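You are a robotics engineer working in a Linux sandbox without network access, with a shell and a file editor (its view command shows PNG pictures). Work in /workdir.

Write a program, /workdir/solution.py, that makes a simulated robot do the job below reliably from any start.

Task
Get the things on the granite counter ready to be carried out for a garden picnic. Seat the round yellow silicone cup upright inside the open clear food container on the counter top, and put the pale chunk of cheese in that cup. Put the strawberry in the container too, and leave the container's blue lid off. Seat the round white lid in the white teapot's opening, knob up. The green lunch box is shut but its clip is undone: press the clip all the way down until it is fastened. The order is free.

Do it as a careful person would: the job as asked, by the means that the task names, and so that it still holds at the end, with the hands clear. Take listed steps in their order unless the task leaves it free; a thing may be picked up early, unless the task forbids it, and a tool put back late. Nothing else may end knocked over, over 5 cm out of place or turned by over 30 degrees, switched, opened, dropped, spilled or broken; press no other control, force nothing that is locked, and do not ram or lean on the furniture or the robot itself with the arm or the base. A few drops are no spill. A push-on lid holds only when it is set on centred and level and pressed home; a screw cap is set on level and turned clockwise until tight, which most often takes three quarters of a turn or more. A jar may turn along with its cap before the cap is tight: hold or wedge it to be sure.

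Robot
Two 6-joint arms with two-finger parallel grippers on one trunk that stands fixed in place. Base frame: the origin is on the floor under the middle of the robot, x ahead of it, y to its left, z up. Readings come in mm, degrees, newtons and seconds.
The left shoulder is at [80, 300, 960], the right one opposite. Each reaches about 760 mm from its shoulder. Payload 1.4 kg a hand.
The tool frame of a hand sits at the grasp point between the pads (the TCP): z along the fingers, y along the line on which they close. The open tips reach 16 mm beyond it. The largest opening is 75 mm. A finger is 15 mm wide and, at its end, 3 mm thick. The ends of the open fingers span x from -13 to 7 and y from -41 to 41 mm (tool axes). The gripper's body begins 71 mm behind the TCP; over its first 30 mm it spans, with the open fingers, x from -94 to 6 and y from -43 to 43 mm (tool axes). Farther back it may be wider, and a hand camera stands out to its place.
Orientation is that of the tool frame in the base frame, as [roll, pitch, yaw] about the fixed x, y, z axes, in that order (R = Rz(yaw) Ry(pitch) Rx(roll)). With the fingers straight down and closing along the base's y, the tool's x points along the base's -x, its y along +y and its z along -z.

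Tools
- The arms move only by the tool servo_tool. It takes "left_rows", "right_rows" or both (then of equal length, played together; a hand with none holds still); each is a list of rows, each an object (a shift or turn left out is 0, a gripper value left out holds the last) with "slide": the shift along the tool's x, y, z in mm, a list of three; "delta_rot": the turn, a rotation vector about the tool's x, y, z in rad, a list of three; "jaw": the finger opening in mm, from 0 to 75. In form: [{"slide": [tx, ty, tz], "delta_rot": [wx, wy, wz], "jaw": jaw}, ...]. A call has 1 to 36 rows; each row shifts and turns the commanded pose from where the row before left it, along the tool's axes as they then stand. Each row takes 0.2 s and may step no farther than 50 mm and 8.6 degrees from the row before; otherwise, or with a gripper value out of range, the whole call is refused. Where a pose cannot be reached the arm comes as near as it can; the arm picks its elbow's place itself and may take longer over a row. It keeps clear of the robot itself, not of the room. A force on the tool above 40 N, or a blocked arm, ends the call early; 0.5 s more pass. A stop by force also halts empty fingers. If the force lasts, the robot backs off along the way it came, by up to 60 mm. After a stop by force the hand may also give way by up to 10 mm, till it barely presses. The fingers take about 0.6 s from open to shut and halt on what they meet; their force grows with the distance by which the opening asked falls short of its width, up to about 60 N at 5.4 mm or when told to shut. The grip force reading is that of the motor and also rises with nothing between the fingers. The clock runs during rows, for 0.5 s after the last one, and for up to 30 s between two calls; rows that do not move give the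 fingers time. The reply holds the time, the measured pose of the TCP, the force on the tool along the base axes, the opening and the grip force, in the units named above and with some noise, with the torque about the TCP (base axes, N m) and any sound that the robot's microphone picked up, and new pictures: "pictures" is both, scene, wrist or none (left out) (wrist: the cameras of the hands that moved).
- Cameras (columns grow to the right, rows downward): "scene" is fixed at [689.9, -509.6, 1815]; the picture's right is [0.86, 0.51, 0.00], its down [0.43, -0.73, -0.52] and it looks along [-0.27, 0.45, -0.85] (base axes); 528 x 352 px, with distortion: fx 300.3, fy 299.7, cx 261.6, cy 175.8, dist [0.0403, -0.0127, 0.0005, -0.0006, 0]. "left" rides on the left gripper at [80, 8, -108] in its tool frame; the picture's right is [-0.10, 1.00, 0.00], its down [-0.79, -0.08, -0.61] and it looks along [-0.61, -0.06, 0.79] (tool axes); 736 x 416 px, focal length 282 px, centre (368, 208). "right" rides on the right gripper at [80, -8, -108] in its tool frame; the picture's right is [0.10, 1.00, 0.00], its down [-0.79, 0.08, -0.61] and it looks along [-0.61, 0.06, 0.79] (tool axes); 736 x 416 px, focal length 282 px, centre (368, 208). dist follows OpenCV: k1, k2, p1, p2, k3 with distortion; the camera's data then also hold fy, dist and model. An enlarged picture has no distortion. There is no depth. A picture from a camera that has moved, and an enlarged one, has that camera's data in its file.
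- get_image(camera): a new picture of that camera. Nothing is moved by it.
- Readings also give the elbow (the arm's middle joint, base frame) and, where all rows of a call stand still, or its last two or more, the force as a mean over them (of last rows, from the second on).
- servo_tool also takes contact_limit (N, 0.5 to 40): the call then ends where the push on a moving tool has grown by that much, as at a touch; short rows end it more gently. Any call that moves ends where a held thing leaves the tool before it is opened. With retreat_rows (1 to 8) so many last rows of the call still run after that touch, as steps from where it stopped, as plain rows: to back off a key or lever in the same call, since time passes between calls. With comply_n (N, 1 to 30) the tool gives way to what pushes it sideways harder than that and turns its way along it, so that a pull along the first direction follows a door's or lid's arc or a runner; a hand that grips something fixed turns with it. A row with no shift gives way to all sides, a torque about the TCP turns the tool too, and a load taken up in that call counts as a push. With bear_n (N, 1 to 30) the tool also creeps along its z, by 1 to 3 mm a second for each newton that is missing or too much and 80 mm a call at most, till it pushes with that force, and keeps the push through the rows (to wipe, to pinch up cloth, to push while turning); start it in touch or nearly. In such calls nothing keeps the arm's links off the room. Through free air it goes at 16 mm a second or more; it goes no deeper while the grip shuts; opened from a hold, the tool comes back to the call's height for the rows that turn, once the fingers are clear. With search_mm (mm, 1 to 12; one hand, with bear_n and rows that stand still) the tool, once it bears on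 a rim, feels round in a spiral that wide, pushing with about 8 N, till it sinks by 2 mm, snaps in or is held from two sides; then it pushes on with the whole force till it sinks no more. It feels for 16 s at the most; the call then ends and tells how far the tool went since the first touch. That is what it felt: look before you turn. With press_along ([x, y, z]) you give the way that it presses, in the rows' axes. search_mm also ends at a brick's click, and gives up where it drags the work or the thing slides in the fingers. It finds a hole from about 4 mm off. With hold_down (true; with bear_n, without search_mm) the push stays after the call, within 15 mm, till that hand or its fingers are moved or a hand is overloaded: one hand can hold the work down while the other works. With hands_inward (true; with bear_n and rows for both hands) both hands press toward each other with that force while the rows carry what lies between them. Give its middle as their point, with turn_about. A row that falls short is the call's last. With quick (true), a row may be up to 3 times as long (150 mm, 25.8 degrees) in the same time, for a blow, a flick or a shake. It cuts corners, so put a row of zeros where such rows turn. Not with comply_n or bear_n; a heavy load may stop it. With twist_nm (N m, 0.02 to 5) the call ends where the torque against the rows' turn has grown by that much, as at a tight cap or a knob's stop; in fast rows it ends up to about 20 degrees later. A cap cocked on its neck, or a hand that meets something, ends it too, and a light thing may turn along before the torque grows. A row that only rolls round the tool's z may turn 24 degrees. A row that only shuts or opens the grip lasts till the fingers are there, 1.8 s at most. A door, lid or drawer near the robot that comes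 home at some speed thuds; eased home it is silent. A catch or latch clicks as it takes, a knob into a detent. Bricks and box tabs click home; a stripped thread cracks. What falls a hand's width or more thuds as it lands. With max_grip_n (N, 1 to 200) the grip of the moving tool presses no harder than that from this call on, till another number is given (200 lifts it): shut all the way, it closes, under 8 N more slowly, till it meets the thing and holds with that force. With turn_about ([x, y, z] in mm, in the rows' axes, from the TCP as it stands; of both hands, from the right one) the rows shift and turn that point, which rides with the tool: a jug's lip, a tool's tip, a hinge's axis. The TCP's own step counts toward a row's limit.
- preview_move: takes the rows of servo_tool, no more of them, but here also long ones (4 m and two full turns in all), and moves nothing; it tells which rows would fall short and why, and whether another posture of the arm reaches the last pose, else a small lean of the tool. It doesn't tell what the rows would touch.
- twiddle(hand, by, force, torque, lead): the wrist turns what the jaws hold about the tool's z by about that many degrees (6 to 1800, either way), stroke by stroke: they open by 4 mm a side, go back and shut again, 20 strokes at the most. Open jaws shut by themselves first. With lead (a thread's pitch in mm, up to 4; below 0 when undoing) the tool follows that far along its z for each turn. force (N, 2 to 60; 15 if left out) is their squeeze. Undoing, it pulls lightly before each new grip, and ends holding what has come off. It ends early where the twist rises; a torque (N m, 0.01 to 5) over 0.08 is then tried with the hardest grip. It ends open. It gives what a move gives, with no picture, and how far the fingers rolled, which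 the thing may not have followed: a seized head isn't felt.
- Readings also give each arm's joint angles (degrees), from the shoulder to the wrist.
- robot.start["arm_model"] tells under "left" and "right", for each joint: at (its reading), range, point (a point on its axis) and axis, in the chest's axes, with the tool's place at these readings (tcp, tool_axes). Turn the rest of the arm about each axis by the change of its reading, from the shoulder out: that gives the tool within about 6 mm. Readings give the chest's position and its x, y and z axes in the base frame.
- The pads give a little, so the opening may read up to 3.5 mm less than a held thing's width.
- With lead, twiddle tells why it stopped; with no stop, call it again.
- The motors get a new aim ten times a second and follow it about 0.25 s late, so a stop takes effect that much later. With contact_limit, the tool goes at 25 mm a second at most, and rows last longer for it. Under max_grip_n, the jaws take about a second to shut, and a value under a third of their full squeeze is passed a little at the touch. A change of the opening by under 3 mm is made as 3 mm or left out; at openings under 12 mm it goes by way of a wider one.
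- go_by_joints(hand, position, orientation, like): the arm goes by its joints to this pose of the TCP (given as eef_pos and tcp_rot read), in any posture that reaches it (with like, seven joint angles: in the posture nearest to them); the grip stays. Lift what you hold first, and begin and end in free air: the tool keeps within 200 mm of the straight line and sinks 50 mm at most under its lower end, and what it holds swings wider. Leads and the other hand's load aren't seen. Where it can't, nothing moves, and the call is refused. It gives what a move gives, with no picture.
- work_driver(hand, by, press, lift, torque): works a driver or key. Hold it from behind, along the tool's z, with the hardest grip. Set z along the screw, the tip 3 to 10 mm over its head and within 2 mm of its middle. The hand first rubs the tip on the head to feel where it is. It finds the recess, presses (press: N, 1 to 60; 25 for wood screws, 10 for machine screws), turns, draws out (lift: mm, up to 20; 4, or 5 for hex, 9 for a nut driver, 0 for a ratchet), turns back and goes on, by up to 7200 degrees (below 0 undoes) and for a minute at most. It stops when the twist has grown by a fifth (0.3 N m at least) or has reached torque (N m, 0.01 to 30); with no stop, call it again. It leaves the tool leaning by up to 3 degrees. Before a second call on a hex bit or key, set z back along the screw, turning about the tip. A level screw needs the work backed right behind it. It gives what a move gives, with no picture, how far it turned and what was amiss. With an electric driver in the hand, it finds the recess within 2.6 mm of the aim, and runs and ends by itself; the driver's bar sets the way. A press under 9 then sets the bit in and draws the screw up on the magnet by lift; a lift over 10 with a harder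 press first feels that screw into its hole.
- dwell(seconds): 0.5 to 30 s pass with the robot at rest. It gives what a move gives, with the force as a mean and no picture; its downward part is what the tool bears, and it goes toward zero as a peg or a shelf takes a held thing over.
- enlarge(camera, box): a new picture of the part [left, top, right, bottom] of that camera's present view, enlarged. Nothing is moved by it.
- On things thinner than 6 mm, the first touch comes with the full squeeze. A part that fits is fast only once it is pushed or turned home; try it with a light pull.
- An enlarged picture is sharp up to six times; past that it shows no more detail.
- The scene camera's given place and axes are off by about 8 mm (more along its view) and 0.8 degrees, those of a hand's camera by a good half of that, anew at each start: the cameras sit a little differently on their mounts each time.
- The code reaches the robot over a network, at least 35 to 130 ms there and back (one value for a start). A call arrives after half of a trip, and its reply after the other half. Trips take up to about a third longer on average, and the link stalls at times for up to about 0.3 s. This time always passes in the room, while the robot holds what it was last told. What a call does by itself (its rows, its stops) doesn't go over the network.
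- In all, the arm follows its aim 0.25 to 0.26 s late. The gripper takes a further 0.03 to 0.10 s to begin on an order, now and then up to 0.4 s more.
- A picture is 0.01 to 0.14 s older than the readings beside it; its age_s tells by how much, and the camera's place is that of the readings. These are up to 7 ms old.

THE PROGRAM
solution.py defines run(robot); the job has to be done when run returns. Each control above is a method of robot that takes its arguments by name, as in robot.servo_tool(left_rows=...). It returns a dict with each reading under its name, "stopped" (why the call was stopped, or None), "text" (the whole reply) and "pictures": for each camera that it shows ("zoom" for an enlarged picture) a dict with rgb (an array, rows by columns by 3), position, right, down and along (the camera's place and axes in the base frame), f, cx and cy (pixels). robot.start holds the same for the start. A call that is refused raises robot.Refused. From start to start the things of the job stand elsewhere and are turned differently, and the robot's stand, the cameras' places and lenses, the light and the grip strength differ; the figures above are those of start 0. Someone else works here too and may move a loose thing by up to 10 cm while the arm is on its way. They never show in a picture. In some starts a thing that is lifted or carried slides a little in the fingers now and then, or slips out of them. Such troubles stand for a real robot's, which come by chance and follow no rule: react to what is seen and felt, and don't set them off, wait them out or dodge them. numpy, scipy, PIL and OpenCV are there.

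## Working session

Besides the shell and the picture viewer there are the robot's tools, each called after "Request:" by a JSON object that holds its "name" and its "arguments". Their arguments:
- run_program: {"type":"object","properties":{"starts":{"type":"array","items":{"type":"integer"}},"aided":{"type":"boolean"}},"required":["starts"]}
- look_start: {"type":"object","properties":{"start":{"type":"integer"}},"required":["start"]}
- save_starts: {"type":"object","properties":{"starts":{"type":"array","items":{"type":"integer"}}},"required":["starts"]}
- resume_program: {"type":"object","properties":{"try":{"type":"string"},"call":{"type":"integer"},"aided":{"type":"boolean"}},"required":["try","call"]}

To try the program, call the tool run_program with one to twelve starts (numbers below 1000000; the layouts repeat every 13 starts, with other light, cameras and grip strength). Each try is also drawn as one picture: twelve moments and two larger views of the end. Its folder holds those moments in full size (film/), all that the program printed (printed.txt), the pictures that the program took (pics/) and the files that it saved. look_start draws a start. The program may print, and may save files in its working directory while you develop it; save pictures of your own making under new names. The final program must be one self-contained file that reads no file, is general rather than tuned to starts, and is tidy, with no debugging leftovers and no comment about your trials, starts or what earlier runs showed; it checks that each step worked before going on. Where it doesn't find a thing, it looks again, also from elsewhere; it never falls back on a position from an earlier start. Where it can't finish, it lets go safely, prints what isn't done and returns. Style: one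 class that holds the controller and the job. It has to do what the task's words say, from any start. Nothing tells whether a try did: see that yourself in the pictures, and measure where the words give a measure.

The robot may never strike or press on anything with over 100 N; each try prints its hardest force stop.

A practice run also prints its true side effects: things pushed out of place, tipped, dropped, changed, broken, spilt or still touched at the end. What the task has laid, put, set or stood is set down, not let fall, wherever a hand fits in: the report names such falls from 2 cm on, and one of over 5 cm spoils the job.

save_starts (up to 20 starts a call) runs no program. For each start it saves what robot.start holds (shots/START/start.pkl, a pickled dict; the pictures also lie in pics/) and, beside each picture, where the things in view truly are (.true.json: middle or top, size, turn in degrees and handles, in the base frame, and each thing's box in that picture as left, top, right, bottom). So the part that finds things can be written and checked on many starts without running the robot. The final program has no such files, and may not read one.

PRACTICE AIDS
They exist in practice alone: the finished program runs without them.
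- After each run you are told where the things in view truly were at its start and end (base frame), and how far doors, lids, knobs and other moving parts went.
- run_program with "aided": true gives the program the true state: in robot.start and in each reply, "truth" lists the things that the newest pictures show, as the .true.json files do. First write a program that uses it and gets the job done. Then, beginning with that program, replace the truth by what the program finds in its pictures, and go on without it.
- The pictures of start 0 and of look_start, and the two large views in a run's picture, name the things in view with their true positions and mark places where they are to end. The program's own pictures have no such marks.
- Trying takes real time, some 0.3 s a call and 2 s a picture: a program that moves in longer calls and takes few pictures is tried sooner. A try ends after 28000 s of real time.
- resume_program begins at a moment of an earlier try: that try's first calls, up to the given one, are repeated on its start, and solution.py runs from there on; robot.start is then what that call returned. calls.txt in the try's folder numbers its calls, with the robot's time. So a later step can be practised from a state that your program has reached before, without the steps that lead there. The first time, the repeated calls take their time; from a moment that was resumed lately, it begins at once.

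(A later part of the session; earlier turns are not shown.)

```bash
cd /workdir; sed -n 1,620p dev/core.py
```

```text
"""Gets the picnic things on the granite counter ready, by sight and touch."""
from contextlib import contextmanager, suppress
from types import SimpleNamespace

import cv2
import numpy as np
from scipy import ndimage, optimize
from scipy.spatial.transform import Rotation

TOP = 914.0                                    # height of the counter top, mm
FLOOR = 4.0                                    # and of the container's floor over it
UP = np.array([0.0, 0.0, 1.0])
SIDE = {'left': 1, 'right': -1}
OTHER = {'left': 'right', 'right': 'left'}

# The arm. Joints, in degrees: swing, shoulder, elbow, wrist pitch, lean, roll.
SHOULDER = {'left': np.array([60.0, 300, 960]), 'right': np.array([60.0, -300, 960])}
HUB, UPPER_ARM, FOREARM, WRIST, ELBOW_SET = 20.0, 264.0, 252.3, 73.8, 13.8
TOOL = np.array([44.1, 0, 166.7])
STIFFNESS = np.array([80, 80, 80, 10, 10, 10])  # of the joints, N m a radian
PLAY = np.array([.13, .04, 0, 0, .05, .03])     # of the joints' gears, degrees either way
PARK = (20, 5, 70, 86, 0, 0)
SURVEY = ((-5, 12, 62, 86, 0, 0), (-30, 15, 52, 86, 0, 0), (-15, 25, 25, 75, 0, 90),
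          (-10, 25, 25, 75, 0, -90), (-25, 32, 42, 80, 0, 0))
# Spread of an arm's errors: joints, base shift, base turn, tool shift, tool turn, sag.
ARM_SPREAD = np.array([1, 1, 1.5, 3, 2, 3, 10, 5, 5, .5, .7, .6, .7, .9, 2.5, .3, .4, 1.3, .7, .7, .7, .4])

# A finger in the tool frame: its thickness along z, and its back edge.
FINGER_Z = np.array([-62, -46, -40, -30, -20, -10, 0, 8, 16.0])
FINGER_THICK = np.array([23.5, 22.6, 20.1, 15.8, 11.5, 7.3, 5.5, 4, 2.5])
BACK_X = np.array([-94, -70, -40, -30, -20, -10, -4.0])
BACK_Z = np.array([-71, -55, -23, -10.9, 1.6, 10.4, 14.9])

# Maps of the counter top: cell to base frame, and size.
FINE, FINE_SIZE = np.array([[1.5, 0, 270], [0, 1.5, -650], [0, 0, 1]]), (480, 868)
COARSE, COARSE_SIZE = np.array([[4.0, 0, 270], [0, 4, -650], [0, 0, 1]]), (180, 326)
CELLS = np.dstack(np.meshgrid(*map(np.arange, COARSE_SIZE))) * COARSE[0, 0] + COARSE[:2, 2]


def turn(axis, degrees):
    """Rotation matrices about one coordinate axis."""
    a = np.radians(np.asarray(degrees, float))
    R = np.zeros(a.shape + (3, 3))
    i, j = (axis + 1) % 3, (axis + 2) % 3
    R[..., axis, axis] = 1
    R[..., i, i] = R[..., j, j] = np.cos(a)
    R[..., j, i] = np.sin(a)
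    R[..., i, j] = -np.sin(a)
    return R


def spin(degrees):
    """Rotation matrices from rotation vectors."""
    return Rotation.from_rotvec(np.array(degrees, float), degrees=True).as_matrix()


def unspin(R):
    return Rotation.from_matrix(R).as_rotvec(degrees=True)


def flip(R):
    return np.swapaxes(R, -1, -2)


def aimed(heading, tilt, roll=0):
    """The tool with its fingers tilted from straight down toward a heading."""
    return turn(2, heading) @ turn(1, 180 - np.asarray(tilt, float)) @ turn(2, roll)


def tilt_of(R):
    return np.degrees(np.arccos(np.clip(-R[..., 2, 2], -1, 1)))


def norm(v):
    return np.linalg.norm(v, axis=-1)


def links(hand, q):
    """Shoulder, elbow, wrist, hand root, and the tool's place and axes."""
    q = np.asarray(q, float)
    swing = turn(2, q[..., 0])
    shoulder = SHOULDER[hand] + swing[..., 0] * HUB
    elbow = shoulder + (swing @ turn(1, q[..., 1]))[..., 2] * UPPER_ARM
    wrist = elbow + (swing @ turn(1, q[..., 1] + q[..., 2] - ELBOW_SET))[..., 2] * FOREARM
    pitched = swing @ turn(1, q[..., 1:4].sum(-1))
    root = wrist + pitched[..., 2] * WRIST
    R = pitched @ turn(0, q[..., 4]) @ turn(2, q[..., 5])
    return shoulder, elbow, wrist, root, root + R @ TOOL, R


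def joints(hand, p, R):
    """The joint angles for a tool pose, and the mm of reach to spare."""
    root = p - R @ TOOL - SHOULDER[hand]
    swing = np.degrees(np.arctan2(root[..., 1], root[..., 0]))
    M = flip(turn(2, swing)) @ R
    lean = -np.degrees(np.arcsin(np.clip(M[..., 1, 2], -1, 1)))
    roll = np.degrees(np.arctan2(M[..., 1, 0], M[..., 1, 1]))
    pitch = (np.arctan2(M[..., 0, 2], M[..., 2, 2]) + 1) % (2 * np.pi) - 1
    out = norm(root[..., :2]) - HUB - WRIST * np.sin(pitch)
    up = root[..., 2] - WRIST * np.cos(pitch)
    span = np.hypot(out, up)
    bend = np.arccos(np.clip((span ** 2 - UPPER_ARM ** 2 - FOREARM ** 2) / (2 * UPPER_ARM * FOREARM), -1, 1))
    shoulder = np.degrees(np.arctan2(out, up) - np.arctan2(FOREARM * np.sin(bend), UPPER_ARM + FOREARM * np.cos(bend)))
    elbow = np.degrees(bend) + ELBOW_SET
    q = np.stack([swing, shoulder, elbow, np.degrees(pitch) - shoulder - elbow, lean, roll], -1)
    return q, UPPER_ARM + FOREARM - span


def bent_pose(hand, q, errors):
    """Where the tool truly is at these joint readings, given the arm's errors."""
    shoulder, elbow, wrist, root, _, R = links(hand, q)
    swing, weight = turn(2, q[..., 0]), root + R @ [30, 0, 70]
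    sag = np.zeros(q.shape)
    for i, (joint, axis, arm) in enumerate(((shoulder, 0, 400), (elbow, 0, 300), (wrist, 0, 120), (root, 1, 40))):
        sag[..., i + 1] = errors[18 + i] * ((weight - joint) * swing[..., axis]).sum(-1) / arm
    p, R = links(hand, q + errors[:6] + sag)[4:]
    base = spin(errors[9:12])
    p = (p + R @ errors[12:15] - SHOULDER[hand]) @ base.T + SHOULDER[hand] + errors[6:9]
    return p, base @ R @ spin(errors[15:18])


def shape(cue, profile, core=(0, 0), wall=0, top=(), extras=(), radius=0, heights=()):
    """A thing whose outside lies `profile` (offset, height) off a rectangle of half sides `core`.

    It holds its hull's points, a table of distances to it and balls (x, y, z, r) for what sticks out.
    `radius` and `heights` tell where its bulk is, `cue` which colour cue shows its outline.
    """
    profile = np.array(profile, float)
    a = np.linspace(0, np.pi / 2, 7 if core[0] else 13)
    hull = np.unique(np.vstack([np.c_[i * (core[0] + r * np.cos(a)), j * (core[1] + r * np.sin(a)), np.full(len(a), z)]
                                for r, z in profile for i in (1, -1) for j in (1, -1)]).round(3), axis=0)
    inside = np.maximum(profile[::-1] - [wall, 0], [0, wall]) if wall else np.reshape(top, (-1, 2))
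    section = np.vstack([[-200, -200], [profile[0, 0], -200], profile, inside])
    section = np.vstack([section, [-200, section[-1, 1]]])
    solid = cv2.fillPoly(np.zeros((640, 640), np.uint8), [((section + 100) * 2).round().astype(np.int32)], 1)
    distance = (ndimage.distance_transform_edt(1 - solid) - ndimage.distance_transform_edt(solid)) / 2
    extras = np.reshape(extras, (-1, 4))
    extent = np.r_[norm(hull), norm(extras[:, :3]) + extras[:, 3]].max()
    return SimpleNamespace(cue=cue, hull=hull, rough=hull[::len(hull) // 40 + 1], core=np.array(core),
                           distance=distance, extras=extras, extent=extent, radius=radius, heights=heights,
                           yaws=range(0, 180, 10) if core[0] else (0,))


def distance_to(thing, local):
    """The distance of points, given in a thing's own frame, from that thing."""
    d = abs(local[..., :2]) - thing.core
    offset = norm(np.maximum(d, 0)) + np.minimum(d.max(-1), 0)
    cell = ((np.stack([local[..., 2], offset]) + 100) * 2 + .5).clip(0, 639).astype(int)
    distance = thing.distance[cell[0], cell[1]]
    for ball in thing.extras:
        distance = np.minimum(distance, norm(local - ball[:3]) - ball[3])
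    return distance


def standing(x, y, yaw=0.0, height=0.0):
    """The pose of a thing that stands level: the middle of its foot, its tilts about x and y, and its yaw."""
    return np.array([x, y, TOP + height, 0, 0, yaw])


def axes_of(at):
    return spin(at[..., 3:] * [1, 1, 0]) @ turn(2, at[..., 5])


def pose_of(p, A):
    """The pose of a thing at this place with these axes."""
    axis = np.cross(UP, A[:, 2])
    tilt = axis / (norm(axis) + 1e-9) * np.degrees(np.arctan2(norm(axis), A[2, 2]))
    rest = spin(-tilt) @ A
    return np.r_[p, tilt[:2], np.degrees(np.arctan2(rest[1, 0], rest[0, 0]))]


def placed(points, at):
    """A thing's points when it is at this pose, or at each of these."""
    return points @ flip(axes_of(at)) + at[..., None, :3]


def mapped(H, points):
    w = points @ H[:, :2].T + H[:, 2]
    return w[..., :2] / w[..., 2:]


def project(view, points):
    d = (points - view.p) @ view.C
    return d[..., :2] / np.maximum(d[..., 2:], 1) * view.K[0, 0] + view.K[:2, 2]


def plane_to_picture(view, height=0.0, nudge=None):
    """Homography from a level plane over the counter to the picture."""
    p, C = (view.p, view.C) if nudge is None else (view.p + nudge[:3], spin(nudge[3:]) @ view.C)
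    return view.K @ C.T @ np.array([[1, 0, -p[0]], [0, 1, -p[1]], [0, 0, TOP + height - p[2]]])


def sample(image, pixels):
    u = pixels.astype(np.float32)
    return cv2.remap(image, u[..., 0], u[..., 1], cv2.INTER_LINEAR)


def blur(image, sigma):
    return cv2.GaussianBlur(image.astype(np.float32), (0, 0), sigma)


def ramp(values, low, high):
    return np.clip((values - low) / (high - low), 0, 1).astype(np.float32)


THINGS = {
    'box': shape('green', [(10, 0), (14.5, 6.3), (14.5, 69.3), (12.7, 73.3)], core=(90.3, 54.4),
                 radius=85, heights=(25, 60),
                 extras=[*((x, y, 62, 14) for x in (-14, 0, 14) for y in (76, 92)),
                         *((x, 72, 48, 10) for x in (40, 60, 80))]),
    'cup': shape('yellow', [(21.4, 0), (33.8, 30.5)], wall=2, radius=26, heights=(12, 22)),
    'berry': shape('red', [(14 * np.sin(a), 11.7 - 11.7 * np.cos(a)) for a in np.linspace(.2, 2.94, 8)],
                   extras=[(0, 0, 18, 11)], radius=11, heights=(12,)),
    'teapot': shape('cool', [(45.4, 0), (52.9, 10), (60.7, 25), (67.9, 40), (71, 55), (70.2, 70), (66.3, 85),
                             (63.3, 95), (58.9, 104), (50, 111), (41.8, 117.8)], radius=55, heights=(25, 55, 85),
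                    extras=[(x, 0, z, r) for x, z, r in (
                        (88, 98, 9), (98, 95, 9), (106, 89, 9), (113, 80, 9), (116, 70, 9), (114, 60, 9),
                        (108, 50, 9), (91, 35, 9), (-90, 52, 17), (-99, 62, 14), (-104, 75, 12), (-108, 87, 11),
                        (-116, 101, 9), (-124, 115, 8))]),
    'lid': shape('cool', [(37, 0), (43.8, 8.5), (42.8, 10.5), (30, 18), (12, 24)], radius=36, heights=(13,),
                 top=[(6, 26), (6, 30), (10, 33), (10, 37), (6, 40)]),
    'container': shape('cool', [(22, 0), (29, 50), (29, 57.5)], core=(34.5, 22.3), wall=3, radius=45, heights=(12, 45)),
}
CONTENTS = ('berry', 'cup', 'cheese')
CLIP_PIVOT = (-71.6, 0, 54)                    # from the middle of the box's foot: away from its front, left, up


def pinches(depth, *sites):
    """Tool poses in a thing's frame that close on sites (spot, normal, width), the tips so deep under the spot."""
    z = np.linspace(16, -60, 153)
    outline = np.r_[np.c_[0 * z + 6.5, 0 * z, z], np.c_[np.interp(z, BACK_Z, BACK_X), 0 * z, z],
                    np.linspace([6.5, 0, 16], [-4, 0, 16], 22)]
    found = []
    for spot, normal, width in sites:
        normal = normal / norm(normal)
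        down = normal * normal[2] - UP
        down /= norm(down)
        for angle in range(0, 86, 5):
            along, _, deep = turn(1, -angle) @ outline.T
            section = along[abs(deep - deep.max() + depth) < .5]
            middle = [min((section.min() + section.max()) / 2, section.min() + 10), 0, deep.max() - depth]
            for y in (normal, -normal):
                R = np.c_[np.cross(y, down), y, down]
                found.append((spot - R @ middle, R @ turn(1, -angle), -down, width))
    p, R, out, width = map(np.array, zip(*found))
    return SimpleNamespace(p=p, R=R, out=out, width=width)


def handling(pinch, squeeze, wide, narrow, shifts='', host=None, rest=0, spots=None, lean=0, over=0):
    """How a thing is moved: its pinches, their force, the jaws' play before and after them, and how it shifts in them.

    It belongs in `host`, `rest` mm over its foot. It is carried `over` mm above that foot, and may be let go
    within the bounds `spots` of the host's frame, leaning by up to `lean` degrees.
    """
    return SimpleNamespace(**locals())


HANDLING = {
    'lid': handling(pinches(7, ([0, 0, 35], [0, 1, 0], 20)),
                    squeeze=30, wide=24, narrow=14, shifts='slide swivel sidle sway rock twist',
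                    host='teapot', rest=109, spots=((0, 0), (0, 0), (110.5, 110.5)), over=135),
    'berry': handling(pinches(7, ([0, 0, 13], [0, 1, 0], 28)),
                      squeeze=0, wide=24, narrow=4, shifts='slide',
                      host='container', rest=FLOOR, spots=((-40, 40), (-28, 28), (6, 18)), lean=10, over=76),
    'cup': handling(pinches(11, ([32.8, 0, 30.5], [.93, 0, -.37], 3)),
                    squeeze=8, wide=22, narrow=20, shifts='slide swivel squash',
                    host='container', rest=FLOOR, spots=((-23, 23), (-11, 11), (10.5, 19)), lean=5, over=78),
    'container': handling(pinches(18, *[([x, 50 * s, 57.5], [0, s, -.1], 3) for x in (-22, 0, 22) for s in (1, -1)],
                                  *[([62 * s, 0, 57.5], [s, 0, -.1], 3) for s in (1, -1)]),
                          squeeze=20, wide=22, narrow=12)}


def chunk(length, width, height):
    """The shape and the handling of the cheese as it rests on a side of this length and width."""
    spot, rest = [0, 0, height - 9], 44 - height
    return (shape('pale', [(1, 0), (2, 2), (2, height - 2), (1, height)], core=(length / 2 - 2, width / 2 - 2),
                  radius=17, heights=(height / 2,)),
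            handling(pinches(9, (spot, [0, 1, 0], width), (spot, [1, 0, 0], length)),
                     squeeze=2.5, wide=24, narrow=5, shifts='slide swivel',
                     host='cup', rest=rest, spots=((-2, 2), (-2, 2), (rest + 1, rest + 9)), lean=10, over=73))


CHEESE = chunk(38, 32, 26), chunk(38, 26, 32), chunk(32, 26, 38)


class Trouble(Exception):
    """Something is not as the plan needs it."""


class Picnic:
    """The controller of both arms and the job."""

    def __init__(self, robot):
        self.robot = robot
        self.reply = robot.start
        self.errors = {hand: np.zeros(len(ARM_SPREAD)) for hand in SIDE}
        self.lag = {hand: np.zeros(6) for hand in SIDE}
        self.fixes = {hand: [] for hand in SIDE}
        self.mount = {}
        self.white = {}
        self.texture = np.zeros(FINE_SIZE[::-1], np.float32)
        self.cover = np.zeros(FINE_SIZE[::-1], np.float32)
        self.edge = None
        self.shapes, self.handling = dict(THINGS, cheese=CHEESE[0][0]), dict(HANDLING, cheese=CHEESE[0][1])
        self.at = {}
        self.doubted = set()
        self.tried = {name: [] for name in self.handling}
        self.held = None
        self.home = None
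        self.clicks = 0
        self.firmness = 27
        self.chance = np.random.default_rng(0)

    # ---------------------------------------------------------------- moving

    def reading(self, hand):
        """The tool's pose as the motors tell it."""
        roll, pitch, yaw = self.reply[hand + '_tcp_rot']
        return np.array(self.reply[hand + '_eef_pos'], float), turn(2, yaw) @ turn(1, pitch) @ turn(0, roll)
< truncated lines 320-345 >
...': rows[i:i + 36]}, **options)
            self.lag[hand] = np.clip(self.lag[hand] + self.posture(hand) - q, -PLAY, PLAY)
            self.clicks += any(line.startswith('heard') and 'click' in line for line in self.reply['text'].splitlines())
            stop = self.reply['stopped']
            if stop and ('left the tool' not in stop or self.held and not self.feels_held()):
                raise Trouble(stop)
            if stop or 'out of reach' in self.reply['text']:
                return False
        return True

    @staticmethod
    def rows(places, axes, jaw=None):
        """The steps from each of these poses to the next."""
        rows = [{'slide': (R0.T @ (p - p0)).tolist(), 'delta_rot': np.radians(unspin(R0.T @ R)).tolist()}
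                for p0, R0, p, R in zip(places, axes, places[1:], axes[1:])]
        if jaw is not None:
            rows[0]['jaw'] = float(jaw)
        return rows

    def follow(self, hand, places, axes, jaw=None):
        """Take the tool from where it is read through these poses, and let it come to rest."""
        p, R = self.reading(hand)
        return self.play(hand, self.rows([p, *places], [R, *axes], jaw) + [{}] * min(len(places) // 3, 4))

    def line(self, hand, p, R=None, step=20):
        """Move straight to a true pose."""
        for _ in range(3):
            p0, R0 = self.pose(hand)
            w = np.zeros(3) if R is None else unspin(R0.T @ R)
            count = int(max(norm(p - p0) / step, norm(w) / 5)) + 1
            t = np.arange(1, count + 1)[:, None] / count
            if self.follow(hand, *self.order_for(hand, p0 + (p - p0) * t, R0 @ spin(w * t))):
                break

    def reach(self, hand, p, R, within):
        """Move by the joints to a true pose, and mend what their friction leaves of the way."""
        for _ in range(2):
            here, axes = self.pose(hand)
            if norm(here - p) > 8 or norm(unspin(axes.T @ R)) > 2:
                self.swing(hand, self.slack(hand, p, R)[0], 18)
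        if self.mend(hand, p, within) > within + 8:
            raise Trouble('the hand did not get to its place')

    def mend(self, hand, p, within, give=np.inf):
        """Bring the tool to a true place with the wrist at rest; gives how far off it stays.

        Where it stays `give` mm behind on its way down, something bears it, and the push is taken back.
        """
        behind = []
        for i in range(12):
            way = p - self.pose(hand)[0]
            if norm(way * [1, 1, .6]) < within * (1 + i / 12):
                break
            if sum(behind[1:]) > give:
                self.shift(hand, sum(behind) * UP, 2)
                break
            self.shift(hand, way, 3)
            behind.append(self.pose(hand)[0][2] - p[2])
        return norm(p - self.pose(hand)[0])

    def lift(self, hand, way):
        """Raise the tool by the swing and the shoulder alone, so that it does not stray as the other joints reverse."""
        p = self.pose(hand)[0] + way
        for _ in range(3):
            way = p - self.pose(hand)[0]
            if way[2] > 6:
                self.shift(hand, way, 2)

    def shift(self, hand, way, count):
        """Ask so many of the first joints for a short move of the tool."""
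        q = self.posture(hand)
        p = bent_pose(hand, q + .1 * np.eye(count + 1, 6, -1), self.errors[hand])[0]
        J = (p[1:] - p[0]) / .1
        q[:count] += np.linalg.solve(J @ J.T + .3 * np.eye(count), J @ way)
        self.swing(hand, q, 6 if way[2] < 0 else 12)

    @staticmethod
    def between(hand, q0, q1, step=32):
        """Postures from q0 to q1 in steps that one row can make."""
        p, R = links(hand, np.linspace(q0, q1, 21))[4:]
        count = 20 * max(norm(np.diff(p, axis=0)).max(), norm(unspin(flip(R[:-1]) @ R[1:])).max() * 4.6) / step
        return np.linspace(q0, q1, int(count) + 2)[1:]

    def swing(self, hand, q, step=32, jaw=None):
        """Move by the joints to a posture."""
        return self.follow(hand, *links(hand, self.between(hand, self.posture(hand), q, step))[4:], jaw)

    def jaws(self, hand, opening, **options):
        return self.play(hand, [{'jaw': float(opening)}, {}, {}, {}], **options)

    @staticmethod
    def mirrored(hand, q):
        s = SIDE[hand]
        return np.array(q, float) * [s, 1, 1, 1, s, s]

    # -------------------------------------------------------------- planning

    def slack(self, hand, p, R):
        """The postures for true poses, and how far (mm or degrees) they are from the arm's limits."""
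        q, spare = joints(hand, *self.order_for(hand, p, R))
        limits = np.stack([spare - 6, 88 - abs(q[..., 3]), 85 - abs(q[..., 4]), 116 - abs(q[..., 5]),
                           160 - q[..., 2], q[..., 1] + 40])
        return q, limits.min(0)

    def hand_balls(self, hand):
        """In the tool frame: points that outline the shut fingers, and balls (x, y, z, r) that fill the hand."""
        z = np.r_[16:-40:-4, -40:-63:-7]
        thick, back = np.interp(z, FINGER_Z, FINGER_THICK), np.interp(z, BACK_Z, BACK_X)
        edges = (6.5 + 0 * z, 0 * z), (6.5 + 0 * z, thick), (back, 0 * z), (back, thick / 2 + 1.5)
        fingers = np.vstack([np.c_[x, side * (y + .01), z] for side in (1, -1) for x, y in edges])
        origin, C = self.mount[hand]
        camera = (origin + [80, 8 * SIDE[hand], -108]) / 2 - 15 * C[:, 2]
        body = [(x, y, z, 14) for x in (-6, -30, -55, -80) for y in (-31, 0, 31) for z in (-72, -92)]
        body += [(-44, 0, z, 36) for z in (-125, -150, -175)]
        body += [(*camera + C @ [x, y, z], 3) for x in (-12, 12) for y in (-12, 12) for z in (-12, 0, 12)]
        body += [(*(camera * t + np.array([0, 0, -115]) * (1 - t)), 8) for t in (0, .2, .4, .6)]
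        return fingers, np.array(body)

    def room(self, points, skip=()):
        """The distance of points from the counter, the cabinet over it and the things."""
        ahead, over = self.edge - points[..., 0], points[..., 2] - TOP
        room = np.hypot(np.maximum(ahead, 0), np.maximum(over, 0)) + np.minimum(np.maximum(ahead, over), 0)
        room = np.minimum(room + 30 * ('counter' in skip), np.maximum(ahead + 280, 430 - over))
        for name, at in self.at.items():
            if name not in skip:
                offset = points - at[:3]
                near = np.einsum('...i,...i', offset, offset) < (self.shapes[name].extent + 60) ** 2
                room[near] = np.minimum(room[near], distance_to(self.shapes[name], offset[near] @ axes_of(at)))
        return room

    def clearance(self, hand, p, R, gap, gripped=()):
        """How far the fingers, and how far the rest of the arm, keep off everything at true poses."""
        fingers, body = self.hand_balls(hand)
        _, elbow, wrist = links(hand, joints(hand, p, R)[0])[:3]
        arm = wrist[..., None, :] + (elbow - wrist)[..., None, :] * np.linspace(0, .8, 6)[:, None]
        spread = np.sign(fingers[:, 1:2]) * (R[..., 1] * np.reshape(gap, (-1, 1)) / 2).reshape(p.shape)[..., None, :]
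        fingers = fingers @ flip(R) + p[..., None, :] + spread
        near = np.minimum(self.room(fingers, gripped), 8 * (fingers[..., 2] - TOP)).min(-1)
        far = (self.room(body[:, :3] @ flip(R) + p[..., None, :]) - body[:, 3]).min(-1)
        return near, np.minimum(far, self.room(arm).min(-1) - 42)

    def risk(self, hand, p, R, gap, out, gripped):
        """How tight it is for the hand to grip one thing alone at these poses, and to leave them along `out`."""
        q, slack = self.slack(hand, p, R)
        risk = np.where(slack > 0, 6 * np.exp(-slack.clip(0) / 6) + (q[:, 4] / 60) ** 2 + (q[:, 5] / 120) ** 2, np.inf)
        risk += (tilt_of(R) / 70 - .3) ** 2
        skip, across = (gripped, 'counter'), np.linspace(-.5, .5, 9)[:, None]
        for height in (0, 25):
            feasible = np.flatnonzero(risk < 100)
            for first in range(0, len(feasible), 1000):
                i = feasible[first:first + 1000]
                place = p[i] + height * out[i]
                fingers, body = self.clearance(hand, place, R[i], gap[i], skip)
                pads = (place + 8 * R[i, :, 2])[:, None] + across * (gap[i, None] * R[i, :, 1])[:, None]
                caught = self.room(pads, skip).min(1) < 1
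                risk[i] += (8 * np.exp(-fingers / 2.5) + 8 * np.exp(-body / 6) + 30 * caught) / (1 + height / 10)
        return risk

    def stances(self, hand, name, pinch, poses, play):
        """The tool's poses for each pinch of a thing at each of these poses, and their risks."""
        A = axes_of(poses)
        p, R, out = placed(pinch.p, poses), A[:, None] @ pinch.R, pinch.out @ flip(A)
        gap = np.tile(pinch.width + play, len(A))
        risk = self.risk(hand, p.reshape(-1, 3), R.reshape(-1, 3, 3), gap, out.reshape(-1, 3), name)
        return SimpleNamespace(p=p, R=R, out=out, risk=risk.reshape(len(A), -1))

    def own_risk(self, name, poses):
        """How near a thing comes to the others on its way down to these poses."""
        points = placed(self.shapes[name].rough, poses)
        room = np.minimum(*(self.room(points + height * UP, (name, 'counter')).min(1) for height in (8, 18)))
        return 6 * np.exp(-room / 2.5)

    def raised(self, hand, p, R, height, back=0.0, lean=45):
        """A pose so much higher and back along the fingers, tilted (up to `lean`) or drawn in as the reach needs."""
        p = p + height * UP - back * R[:, 2]
        outward = np.r_[(p - SHOULDER[hand])[:2], 0]
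        outward /= norm(outward)
        extra, inward = (g.ravel() for g in np.meshgrid(np.arange(0, lean + 1, 1.5), np.arange(0, 181, 10)))
        places, axes = p - inward[:, None] * outward, spin(extra[:, None] * np.cross(outward, UP)) @ R
        slack = self.slack(hand, places, axes)[1]
        best = np.argmin(extra + inward + 100 * np.maximum(5 - slack, 0))
        return places[best], axes[best]

    def nodded(self, hand, p, R, height):
        """The pose so much higher from which the shoulder alone brings the tool down to the given one."""
        q = self.slack(hand, p, R)[0]
        q[1] -= np.degrees(height / (norm((p - SHOULDER[hand])[:2]) - HUB))
        return bent_pose(hand, q, self.errors[hand])

    def hover(self, hand, p, R, height):
        """A pose over and before the given one from which the camera sees both the work and the granite."""
        axis = np.cross(UP, R[:, 2])
        axis /= norm(axis) + 1e-9
        back = np.clip(2.5 * (tilt_of(R) - 30), 0, 50) * np.cross(axis, UP)
        return self.raised(hand, p - back, spin(max(tilt_of(R) - 42, 0) * axis) @ R, height, lean=3)

    def sighted(self, hand):
        """Whether the hand points down enough for its camera to see the counter."""
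        return tilt_of(self.pose(hand)[1]) < 62

    def way_to(self, hand, q, gap):
        """The postures along the first of some ways to q that keeps well clear of everything."""
        q0 = self.posture(hand)
        ends = [bent_pose(hand, end, self.errors[hand]) for end in (q0, q)]
        ways = [[q]]
        for height in (30, 60, 110, 170):
            first, last = (self.slack(hand, *self.raised(hand, *end, height, height / 4))[0] for end in ends)
            ways += [[first, q], [last, q], [first, last, q]]
        ways.append([first, *(np.r_[end[0], -5, 70, 80, 0, end[5] / 2] for end in (first, last)), last, q])
        tried = []
        for way in ways:
            path = np.vstack([self.between(hand, a, b) for a, b in zip([q0] + way, way)])
            p, R = bent_pose(hand, np.vstack([q0, path]), self.errors[hand])
            room = np.minimum(*self.clearance(hand, p, R, gap))
            if self.held and self.held.hand == hand:
                load = self.shapes[self.held.name].rough @ self.held.axes.T + self.held.place
                room = np.minimum(room, self.room(load @ flip(R) + p[:, None]).min(1))
            wanted = np.minimum(25, np.minimum(room[0] + norm(p - p[0]) / 5, room[-1] + norm(p - p[-1]) / 5) - 3)
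            tried.append(((wanted - room).max(), path))
            if tried[-1][0] <= 0:
                break
        return min(tried, key=lambda way: way[0])[1]

    def travel(self, hand, q, jaw=None):
        """Go to a posture round all that is in the way."""
        for _ in range(2):
            if self.follow(hand, *links(hand, self.way_to(hand, q, max(self.gap(hand), jaw or 0)))[4:], jaw=jaw):
                return
        raise Trouble('the arm did not get to its place')

    def park(self, hand):
        if abs(self.posture(hand) - self.mirrored(hand, PARK)).max() > 12:
            self.travel(hand, self.mirrored(hand, PARK))

    def go(self, hand, p, R, jaw=None):
        """Travel to a true pose, with the other arm out of the way."""
        self.park(OTHER[hand])
        self.travel(hand, self.slack(hand, p, R)[0], jaw)

    def vantage(self, target, distance, steep, used=()):
        """A hand, a free pose from which its camera sees a spot, and its heading there, unlike those used."""
        fan = np.arange(-105, 106, 15)
        heading, dip, away, roll = (g.ravel() for g in np.meshgrid(
            fan, steep + np.arange(-20, 11, 5), distance * np.array([.8, 1, 1.25]), fan))
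        gaze = aimed(heading, 90 - dip, roll)
        R = gaze @ turn(1, 20)
        cost = ((dip - steep) / 10) ** 2 + (5 * np.log(away / distance)) ** 2 + 10 * (dip < 5)
        for other in used:
            cost += 8 * np.exp(-((heading - other) / 40) ** 2)
        choices = []
        for hand in SIDE:
            p = target - away[:, None] * gaze[:, :, 2] - R @ self.mount[hand][0]
            q, slack = self.slack(hand, p, R)
            own = cost + (norm(q - self.posture(hand)) / 130) ** 2 + 4 * np.exp(-slack.clip(-50) / 5)
            own += 1e3 * (p[:, 0] < 250)
            best = np.argsort(own)[:200]
            room = np.minimum(*self.clearance(hand, p[best], R[best], self.gap(hand)))
            own[best] += np.maximum(25 - room, 0) + 30 * bool(self.held and self.held.hand == hand)
            i = best[own[best].argmin()]
            choices.append((own[i], hand, p[i], R[i], heading[i]))
        return min(choices, key=lambda choice: choice[0])[1:]

    # ------------------------------------------------- knowing where the hands are

    def snap(self, hand):
        return self.robot.get_image(camera=hand)['pictures'][hand]

    def calibrate(self, hand, shots):
        """Find the camera's seat on the hand from the fingers' edges in (picture, opening) shots."""
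        picture = shots[0][0]
        C = spin(unspin(self.reading(hand)[1].T @ np.c_[picture['right'], picture['down'], picture['along']]))
        origin, centre = np.array([80, 8 * SIDE[hand], -108.0]), np.array([picture['cx'], picture['cy']]) - .5

        def pixels(points, shift, twist=(0, 0, 0)):
            d = ((points - origin) @ C - shift) @ spin(twist)
            return d[..., :2] / d[..., 2:] * picture['f'] + centre
```

```bash
cd /workdir; sed -n 316,347p dev/core.py; sed -n 620,1010p dev/core.py
```

```text
    def reading(self, hand):
        """The tool's pose as the motors tell it."""
        roll, pitch, yaw = self.reply[hand + '_tcp_rot']
        return np.array(self.reply[hand + '_eef_pos'], float), turn(2, yaw) @ turn(1, pitch) @ turn(0, roll)

    def posture(self, hand):
        return joints(hand, *self.reading(hand))[0]

    def gap(self, hand):
        return self.reply[hand + '_finger_gap']

    def pose(self, hand):
        """The tool's true pose."""
        return bent_pose(hand, self.posture(hand) - self.lag[hand], self.errors[hand])

    def order_for(self, hand, p, R):
        """The pose to ask for so that the tool truly gets to (p, R)."""
        ask_p, ask_R = p, R
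        for _ in range(3):
            q = joints(hand, ask_p, ask_R)[0]
            plain_p, plain_R = links(hand, q)[4:]
            true_p, true_R = bent_pose(hand, q, self.errors[hand])
            ask_p, ask_R = p + plain_p - true_p, R @ flip(true_R) @ plain_R
        return ask_p, ask_R

    def play(self, hand, rows, **options):
        """Send rows; tells whether they ran to their end."""
        for i in range(0, len(rows), 36):
            q = self.posture(hand)
            self.reply = self.robot.servo_tool(**{hand + '_rows': rows[i:i + 36]}, **options)
            self.lag[hand] = np.clip(self.lag[hand] + self.posture(hand) - q, -PLAY, PLAY)
            self.clicks += any(line.startswith('heard') and 'click' in line for line in self.reply['text'].splitlines())
            return d[..., :2] / d[..., 2:] * picture['f'] + centre

        z, x = np.linspace(14, -45, 30), np.linspace(-4, -40, 20)
        outlines = []
        for shot, gap in shots:
            outer = np.c_[np.full(30, 6.3), gap / 2 + np.interp(z, FINGER_Z, FINGER_THICK), z]
            inner = np.c_[x, gap / 2 - .7 - .052 * x, np.interp(x, BACK_X, BACK_Z)]
            tip = np.array([[6.5, gap / 2 + .8, 16], [6.5, gap / 2 + 1.2, 16]])
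            points, normals = [], []
            for side in (1, -1):
                for curve, outward in ((outer, side), (inner, -side), (tip, 0)):
                    points.append(curve * [1, side, 1])
                    n = np.gradient(pixels(points[-1], 0), axis=0)[:, ::-1] * [1, -1]
                    normals.append(n / norm(n)[:, None] * np.sign(n[:, :1]) * outward if outward else [[0, -1]] * 2)
            outlines.append((np.vstack(points), np.vstack(normals), blur(np.sqrt(shot['rgb'].max(2) * 1.0), .7)))
        across = np.arange(-12, 12.1, .6)
        shifts = np.stack(np.meshgrid(across, across, np.arange(-24, 25, 1.5)), -1).reshape(-1, 41, 1, 3)
        scores = np.zeros(shifts.shape[:2])
        for points, n, grey in outlines:
            u = pixels(points[::2], shifts).reshape(len(shifts), -1, 2)
            step = 2 * np.tile(n[::2], (41, 1))
            rise = np.clip(sample(grey, u + step) - sample(grey, u - step), -1, 2)
            scores += rise.reshape(len(shifts), 41, -1).mean(2)
        seat = np.r_[shifts.reshape(-1, 3)[scores.argmax()], 0, 0, 0]
        for reach in (4, 2, 2):
            t, seen = np.arange(-reach, reach + .01, .1), []
            for points, n, grey in outlines:
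                u = pixels(points, seat[:3], seat[3:])[:, None] + n[:, None] * t[:, None]
                rise = sample(grey ** 2, u + .7 * n[:, None]) - sample(grey ** 2, u - .7 * n[:, None])
                i = rise.argmax(1)
                ok = (rise.max(1) > 8) & (i > 0) & (i < len(t) - 1)
                seen.append((points[ok], u[ok, i[ok]], n[ok]))
            points, u, n = map(np.vstack, zip(*seen))
            seat = optimize.least_squares(
                lambda s: np.r_[((pixels(points, s[:3], s[3:]) - u) * n).sum(1), s[:3] / 8, s[3:] / .6],
                seat, loss='soft_l1', f_scale=.4).x
        self.mount[hand] = origin + C @ seat[:3], C @ spin(seat[3:])

    def view_of(self, hand, picture):
        """A hand camera's picture with the camera's likely pose and the hand masked out."""
        p, R = self.pose(hand)
        origin, C = self.mount[hand]
        K = np.array([[picture['f'], 0, picture['cx'] - .5], [0, picture['f'], picture['cy'] - .5], [0, 0, 1]])
        view = SimpleNamespace(hand=hand, q=self.posture(hand) - self.lag[hand], rgb=picture['rgb'], K=K,
                               p=p + R @ origin, C=R @ C, sure=False)
        g = self.gap(hand) / 2
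        finger = np.array([[7, g - 1, 17], [7, g + 3, 17], [-5, g - 1, 16], [7, g + 24, -46], [7, g + 24, -62],
                           [-40, g + 24, -62], [-70, g, -55], [-22, g - 1, 2], [7, g, -62]])
        body = np.array([[7, -50, -53], [7, 50, -53], [-60, 50, -110], [-60, -50, -110]])
        free = np.full(view.rgb.shape[:2], 255, np.uint8)
        for part in (finger, finger * [1, -1, 1], body):
            cv2.fillConvexPoly(free, cv2.convexHull(project(view, part @ R.T + p).astype(np.int32)), 0)
        view.free = cv2.erode(free, np.ones((5, 5), np.uint8))
        view.grey = np.log(view.rgb.mean(2, dtype=np.float32) + 10)
        return view

    @staticmethod
    def flatten(view, image, grid, size, height=0.0):
        """A picture drawn as a map of a level plane, and the mm that one of its pixels covers there."""
        H = plane_to_picture(view, height) @ grid
        flat = cv2.warpPerspective(image, H, size, flags=cv2.WARP_INVERSE_MAP | cv2.INTER_LINEAR,
                                   borderMode=cv2.BORDER_REPLICATE)
        free = cv2.warpPerspective(view.free, H, size, flags=cv2.WARP_INVERSE_MAP) > 0
        dx = (grid[0, 0] * np.arange(size[0]) + grid[0, 2] - view.p[0]).astype(np.float32)
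        dy = (grid[1, 1] * np.arange(size[1]) + grid[1, 2] - view.p[1]).astype(np.float32)[:, None]
        drop = max(view.p[2] - TOP - height, 1e-3)
        depth = dx * view.C[0, 2] + dy * view.C[1, 2] - drop * view.C[2, 2]
        grain = depth * np.sqrt(dx * dx + dy * dy + drop ** 2) / drop / view.K[0, 0]
        return flat, np.where(free & (depth > 20), grain, 1e6)

    def speckle(self, view):
        """The granite's pattern as this view shows it from above, and its weight."""
        flat, grain = self.flatten(view, view.grey, FINE, FINE_SIZE)
        flat = blur(flat, .7) - blur(flat, 4)
        usable = grain < 5
        return (flat / (np.sqrt(blur(flat * flat, 5)) + .02) * usable).astype(np.float32), \
            (usable / (1 + grain ** 2)).astype(np.float32)

    @staticmethod
    def match(first, second, search, most=150):
        """Places on two maps of the granite that show the same spot."""
        half, s = 12, int(search / FINE[0, 0])
        shared = ((first[1] > 0) & (second[1] > 0)).astype(np.uint8)
        shared = cv2.erode(shared, np.ones((2 * half + 1,) * 2, np.uint8), borderValue=0)
        step = int(np.clip(np.sqrt(shared.sum() / most), 7, 20))
        padded, found = np.pad(second[0], s), []
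        for j, i in np.argwhere(shared[::step, ::step]) * step:
            c = cv2.matchTemplate(padded[j - half:j + half + 2 * s + 1, i - half:i + half + 2 * s + 1],
                                  first[0][j - half:j + half + 1, i - half:i + half + 1], cv2.TM_CCOEFF_NORMED)
            _, best, _, (x, y) = cv2.minMaxLoc(c)
            if best > .5 and 0 < x < 2 * s and 0 < y < 2 * s:
                peak_x, peak_y = 2 * best - c[y, x - 1] - c[y, x + 1], 2 * best - c[y - 1, x] - c[y + 1, x]
                if min(peak_x, peak_y) > .04:
                    found.append([i, j, i + x - s + (c[y, x + 1] - c[y, x - 1]) / 2 / peak_x,
                                  j + y - s + (c[y + 1, x] - c[y - 1, x]) / 2 / peak_y])
        if len(found) < 10:
            return None
        a, b = mapped(FINE, np.array(found)[:, :2]), mapped(FINE, np.array(found)[:, 2:])
        H, agree = cv2.findHomography(a, b, cv2.RANSAC, 2.5, maxIters=5000)
        return None if H is None or agree.sum() < 10 else (a[agree[:, 0] > 0], b[agree[:, 0] > 0])

    def knit(self, views):
        """Move the views' poses till all of them show one and the same counter top."""
        expected = [(view.p, view.C) for view in views]
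        pull = np.array([1 / 8] * 3 + [1 / 3] * 3) ** 2
        for search in (60, 25, 5):
            maps, ties = [self.speckle(view) for view in views], []
            for i in range(len(views)):
                for j in range(i):
                    pair = self.match(maps[i], maps[j], search)
                    if pair:
                        ties.append((i, j, mapped(plane_to_picture(views[i]), pair[0]),
                                     mapped(plane_to_picture(views[j]), pair[1])))
            for slack in (5, 5, 5, 1, 1, 1):
                Hs = [[plane_to_picture(view, 0, nudge) for nudge in np.vstack([np.zeros(6), np.eye(6) * .01])]
                      for view in views]
                A = np.diag(np.tile(pull, len(views)))
                b = -np.concatenate([pull * np.r_[view.p - p, unspin(view.C @ C.T)]
                                     for view, (p, C) in zip(views, expected)])
                for i, j, u, w in ties:
                    steps = [Hs[j][0] @ np.linalg.inv(H) for H in Hs[i]]
                    steps += [H @ np.linalg.inv(Hs[i][0]) for H in Hs[j][1:]]
                    miss = np.array([np.c_[mapped(H, u) - w, mapped(np.linalg.inv(H), w) - u] for H in steps])
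                    miss /= 1.5 * np.sqrt(1 + (norm(miss[0])[:, None] / slack) ** 2)
                    J = (miss[1:] - miss[0]).reshape(12, -1) / .01
                    own = np.r_[6 * i:6 * i + 6, 6 * j:6 * j + 6]
                    A[np.ix_(own, own)] += J @ J.T
                    b[own] -= J @ miss[0].ravel()
                for view, nudge in zip(views, np.linalg.solve(A, b).reshape(-1, 6)):
                    view.p, view.C = view.p + nudge[:3], spin(nudge[3:]) @ view.C
        for k, view in enumerate(views):
            view.granite = np.vstack([np.zeros((0, 2))] + [tie[2 + tie[:2].index(k)] for tie in ties if k in tie[:2]])
            view.sure = len(view.granite) >= 40
            view.doubt = np.diag([.3] * 3 + [.08] * 3) ** 2

    def arm_misfit(self, hand, errors, fixes, scale=1.0):
        """How far the camera poses that were seen lie from those of the arm's model."""
        p, R = bent_pose(hand, np.array([fix.q for fix in fixes]), errors)
        origin, C = self.mount[hand]
        pivot = np.array([500, 0, TOP])
        seen = (np.array([fix.p for fix in fixes]) - pivot) * scale + pivot
        miss = np.c_[p + R @ origin - seen, unspin(R @ C @ flip(np.array([fix.C for fix in fixes])))]
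        return np.r_[np.concatenate([fix.weight @ m for fix, m in zip(fixes, miss)]), errors / ARM_SPREAD]

    @staticmethod
    def weighed(view, roughness):
        doubt = view.doubt + np.diag([roughness] * 3 + [roughness / 4] * 3) ** 2
        return SimpleNamespace(q=view.q, p=view.p, C=view.C, doubt=view.doubt,
                               weight=np.linalg.inv(np.linalg.cholesky(doubt)))

    def map_counter(self, views):
        """From the survey's views: the granite's map, the arms' errors and the counter's front edge."""
        self.knit(views)
        views = [view for view in views if view.sure]
        for hand in SIDE:
            self.fixes[hand] = [self.weighed(view, .7) for view in views if view.hand == hand]
            if len(self.fixes[hand]) < 2:
                raise Trouble('the counter top was not recognised')
        n = len(ARM_SPREAD)
        x = optimize.least_squares(
            lambda x: np.r_[self.arm_misfit('left', x[:n], self.fixes['left'], 1 + x[-1] / 100),
                            self.arm_misfit('right', x[n:-1], self.fixes['right'], 1 + x[-1] / 100), x[-1] / .5],
            np.zeros(2 * n + 1)).x
        self.errors = {'left': x[:n], 'right': x[n:-1]}
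        for item in views + self.fixes['left'] + self.fixes['right']:
            item.p = item.p + (item.p - [500, 0, TOP]) * x[-1] / 100
        maps = [self.speckle(view) for view in views]
        agree, count = 0, 1e-6
        for i, (pattern, weight) in enumerate(maps):
            self.add_to_map(pattern, weight)
            for other, other_weight in maps[:i]:
                agree = agree + (pattern * other * weight * other_weight).sum(0)
                count = count + (weight * other_weight).sum(0)
        agree = agree / (count + 1)
        self.edge = FINE[0, 2] + FINE[0, 0] * np.argmin(np.cumsum(agree[:240] - np.percentile(agree[:300], 80) / 2))
        for view in views:
            self.add_cues(view)
        return views

    def add_to_map(self, pattern, weight):
        weight = np.minimum(weight, .5) ** 2
        self.texture = (self.texture * self.cover + pattern * weight) / (self.cover + weight + 1e-9)
        self.cover = self.cover + weight

    def register(self, view):
        """Fix a view's pose against the granite's map."""
        def misfit(nudge, spots):
            seen = mapped(np.linalg.inv(plane_to_picture(view, 0, nudge)), view.granite)
            return np.r_[(seen - spots).ravel() / .6, nudge[:3] / 5, nudge[3:] / 1.5]

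        p0, C0 = view.p, view.C
        cover = self.cover * (FINE[0, 0] * np.arange(FINE_SIZE[0]) + FINE[0, 2] > self.edge)
        for rise in (0, -8, 8, -16):
            view.p, view.C = p0 + rise * UP, C0
            for search, least in ((45, 10), (12, 15), (5, 20)):
                pair = self.match(self.speckle(view), (self.texture, cover), search, 400)
                if pair is None or len(pair[0]) < least:
                    break
                view.granite = mapped(plane_to_picture(view), pair[0])
                view.p, view.C = p0, C0
                fit = optimize.least_squares(misfit, np.zeros(6), loss='soft_l1', args=(pair[1],))
                view.p, view.C = p0 + fit.x[:3], spin(fit.x[3:]) @ C0
            else:
                if norm(fit.x[:3]) < 30 and norm(fit.x[3:]) < 6:
                    view.doubt, view.sure = 2 * np.linalg.inv(fit.jac.T @ fit.jac), True
                    return
        view.p, view.C = p0, C0

    def look(self, hand):
        """Take a picture, and learn from it where the hand truly is; if that is far off, it may still be settling."""
        for again in (False, True):
            view = self.view_of(hand, self.snap(hand))
            expected = view.p
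            if view.p[2] > TOP + 25:
                self.register(view)
            if again or norm(view.p - expected) < 4:
                break
            self.play(hand, [{}] * 6)
        if view.sure:
            fixes = self.fixes[hand][-24:] + [self.weighed(view, .1)]
            self.errors[hand] = optimize.least_squares(lambda x: self.arm_misfit(hand, x, fixes), self.errors[hand]).x
            self.fixes[hand].append(self.weighed(view, .7))
        self.add_cues(view)
        return view

    # -------------------------------------------------------- finding the things

    def add_cues(self, view):
        """Colour cues against the granite's own colour, and where each thing's colour shows."""
        if view.sure:
            self.white[view.hand] = np.median(sample(np.log(blur(view.rgb, 4) + 8), view.granite[None, :3000])[0], 0)
        level = np.log(blur(view.rgb, .7) + 8) - self.white[view.hand]
        r, g, b = np.moveaxis(np.exp(level), 2, 0)
        warm, gold, light = level[..., 0] - level[..., 1], level[..., 1] - level[..., 2], level.mean(2)
        pale, cool = gold - 1.15 * warm, -warm - gold
        if view.sure:
            cool = cool - self.light_on_granite(view, cool)
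        view.cues = {'cool': cool / .15, 'pale': ramp(pale, -.3, .25) * 2.75 - 1.25 * ramp(pale, .4, .7),
                     'yellow': ramp(gold - abs(warm - .2), .2, 1) + ramp(r + g - 2 * b, -.5, .6), 'red': warm / .7,
                     'green': (2.15 * g - b - 1.15 * r) / .55}
        coloured = ((abs(pale) > .13) | (cool > .45)).astype(np.uint8)
        coloured = cv2.morphologyEx(coloured, cv2.MORPH_OPEN, np.ones((2, 2)))
        leafy = ((warm < -.08) & (gold > .2)).astype(np.uint8)
        view.clear = {cue: view.free for cue in view.cues}
        for cue, other in (('cool', coloured), ('red', leafy)):
            view.clear[cue] = view.free * (1 - cv2.dilate(other, np.ones((3, 3))))
        grey = ramp(cool, .03, .13) * (1 - coloured)
        view.shows = {
            'box': ramp(-warm, .03, .12) * ramp(gold, .15, .35),
            'cup': ramp(gold, .55, .85) * ramp(-abs(warm - .2), -.4, -.25),
            'berry': ramp(warm, .2, .45) * ramp(warm - gold, .1, .3),
            'cheese': ramp(pale, .08, .16) * ramp(-pale, -.5, -.38) * ramp(warm, -.14, -.08),
            'teapot': grey * ramp(light, -.4, 0), 'lid': grey * ramp(light, 0, .2), 'container': grey}

    @staticmethod
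    def light_on_granite(view, tint):
        """The smooth part of a tint that comes from the light, judged at the spots known to be granite."""
        H = plane_to_picture(view)
        spots, values = mapped(np.linalg.inv(H), view.granite), sample(blur(tint, 3), view.granite[None])[0]
        low, high = np.percentile(spots, (2, 98), axis=0)

        def terms(places):
            x, y = np.moveaxis((np.clip(places, low, high) - (low + high) / 2) / 200, -1, 0)
            return np.stack([np.ones_like(x), x, y, x * x, x * y, y * y], -1)

        A, weight = terms(spots), np.ones(len(spots))
        for _ in range(8):
            field = np.linalg.solve((A.T * weight) @ A + .3 * np.eye(6), (A.T * weight) @ values)
            miss = values - A @ field
            weight = 1 / (1 + (miss / np.where(miss > 0, .02, .05)) ** 2)
        return cv2.warpPerspective((terms(CELLS) @ field).astype(np.float32), H @ COARSE, tint.shape[::-1],
                                   borderMode=cv2.BORDER_REPLICATE)

    def evidence(self, views, name, heights):
        """A map of how much of a thing's colour the views show at these heights."""
        total, count = 0, .5
        for view in views:
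            for height in heights:
                flat, grain = self.flatten(view, blur(view.shows[name], 1.2), COARSE, COARSE_SIZE, height)
                total, count = total + flat * (grain < 14) / len(heights), count + (grain < 14) / len(heights)
        return (total / count).astype(np.float32)

    def likely_places(self, views, name, near=None, within=130):
        """The places, best first, where a blob of the thing's colour and size stands."""
        thing = self.shapes[name]
        x, y = CELLS[..., 0], CELLS[..., 1]
        r = np.hypot(*np.mgrid[-38:39, -38:39]) * COARSE[0, 0]
        disc, ring = r <= thing.radius, abs(r - 1.5 * thing.radius - 12) < 10
        score = cv2.filter2D(self.evidence(views, name, thing.heights), -1, disc / disc.sum() - .7 * ring / ring.sum())
        allowed = x > self.edge + thing.radius / 2
        if near is not None:
            allowed &= np.hypot(x - near[0], y - near[1]) < within
        for other, at in self.at.items():
            if other != name and near is None and {name, other} not in [{'container', inner} for inner in CONTENTS]:
                allowed &= np.hypot(x - at[0], y - at[1]) > .7 * (self.shapes[other].radius + thing.radius)
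        peaks = allowed & (score > .08) & (score == ndimage.maximum_filter(score, 9))
        return np.c_[x[peaks], y[peaks]][np.argsort(-score[peaks])[:3]]

    @staticmethod
    def contour(view, points, most):
        """Spots along a hull's outline, each as a blend of two of its points, with their outward normals."""
        u = project(view, points)
        i = cv2.convexHull(u.astype(np.float32), returnPoints=False)[:, 0]
        j = np.roll(i, -1)
        side = u[j] - u[i]
        length = norm(side) + 1e-9
        start = np.r_[0, np.cumsum(length)]
        s = np.linspace(0, start[-1], int(np.clip(start[-1] / 3, 16, most)), endpoint=False)
        k = np.searchsorted(start, s, 'right') - 1
        part = ((s - start[k]) / length[k])[:, None]
        return lambda p: p[i[k]] * (1 - part) + p[j[k]] * part, side[k, ::-1] * [1, -1] / length[k, None]

    def scan(self, views, name, place):
        """The pose near a rough place at which a thing's outline meets the strongest edges."""
        thing = self.shapes[name]
        step = 2 + thing.radius / 15
        shifts = np.c_[np.mgrid[-6:7, -6:7].reshape(2, -1).T * step, np.zeros(169)]
        scores = np.zeros((len(thing.yaws), len(shifts)))
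        for view in views:
            depth = (np.r_[place, TOP] - view.p) @ view.C[:, 2]
            if depth < thing.radius:
                continue
            across = max(1.5, step * view.K[0, 0] / depth)
            cue = blur(view.cues[thing.cue], across / 2)
            for score, yaw in zip(scores, thing.yaws):
                points = placed(thing.hull, standing(*place, yaw))
                spots, normal = self.contour(view, points, 48)
                u = project(view, spots(points) + shifts[:, None])
                inner, outer = u - across * normal, u + across * normal
                clear = np.minimum(*(sample(view.clear[thing.cue], w) for w in (inner, outer))) > 250
                score += (np.clip(sample(cue, inner) - sample(cue, outer), -.3, .7) * clear).mean(1)
        k, i = np.unravel_index(scores.argmax(), scores.shape)
        return standing(*place + shifts[i, :2], thing.yaws[k])

    def hidden(self, view, name, spots):
        """Which spots of a thing lie behind other things."""
        way = view.p - spots
        along = np.arange(3, min(norm(way).min(), 180), 2)
        rays = spots[:, None] + (way / norm(way)[:, None])[:, None] * along[:, None]
        return self.room(rays, (name, 'counter')).min(1, initial=1) < 0

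    def outline(self, view, name, points, search):
        """Seek the edges of a thing's outline in a view, up to so many mm from where its hull's points put them."""
        cue = self.shapes[name].cue
        depth = (points - view.p) @ view.C[:, 2]
        if depth.min() < 15:
            return None
        spots, normal = self.contour(view, points, 120)
        on = project(view, spots(points))
        reach = np.clip(np.ceil(search * view.K[0, 0] / depth.mean()), 2, 60)
        t = np.arange(-reach - 2, reach + 2.01, .5)
        probes = on[:, None] + normal[:, None] * t[:, None]
        windows = np.lib.stride_tricks.sliding_window_view
        clear = windows(sample(view.clear[cue], probes) > 250, 9, 1).all(2)
        clear &= ~self.hidden(view, name, spots(points))[:, None]
        step = np.array([.3, .6, 1, .8, 0, -.8, -1, -.6, -.3]) / 2.7
        drop = windows(sample(view.cues[cue], probes), 9, 1) @ step * clear
        t = t[4:-4]
        best = np.clip((drop * (1 - .3 * (t / reach) ** 2)).argmax(1), 1, len(t) - 2)
        a, b, c = (drop[np.arange(len(on)), best + d] for d in (-1, 0, 1))
        offset = t[best] + .25 * np.clip((c - a) / np.maximum(2 * b - a - c, 1e-6), -1, 1)
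        weight = np.minimum(b / .6, 1) * (b >= np.maximum(a, c)) * (b > .2)
        return SimpleNamespace(view=view, spots=spots, normal=normal, edge=on + normal * offset[:, None],
                               weight=weight, open=clear[:, len(t) // 2],
                               near=abs(offset) < 1 + 1.2 * view.K[0, 0] / depth.mean())

    def fit(self, views, name, shape, count, searches):
        """Fit a thing's hull shape(x), whose `count` values scatter by 1 about 0, to its outlines.

        Gives x, the share of the outline that is borne out, and how much of it shows.
        """
        x = np.zeros(count)
        for search in searches + (3,):
            lines = [line for line in (self.outline(view, name, shape(x), search) for view in views)
                     if line and line.open.sum() > 3]
            if not lines:
                return x, 0.0, 0.0

            def misfit(y):
                points = shape(y)
                return np.concatenate([
                    ((project(n.view, n.spots(points)) - n.edge) * n.normal).sum(1) * n.weight for n in lines] + [y])

            x = optimize.least_squares(misfit, x, loss='cauchy', f_scale=max(.7, search / 4), max_nfev=12).x
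        support = sum((n.weight * n.near * n.open).sum() for n in lines) / sum(n.open.sum() for n in lines)
        return x, support, sum(n.open.mean() for n in lines)

    def refine(self, views, name, at, searches=(8, 4), rise=0, tilt=0):
        """A thing's pose near `at`, with so much freedom to rise and tilt, and how well its outline bears that out."""
        thing = self.shapes[name]
        spread = np.array([30, 30, rise, tilt, tilt, 30 * thing.core.any()])
```

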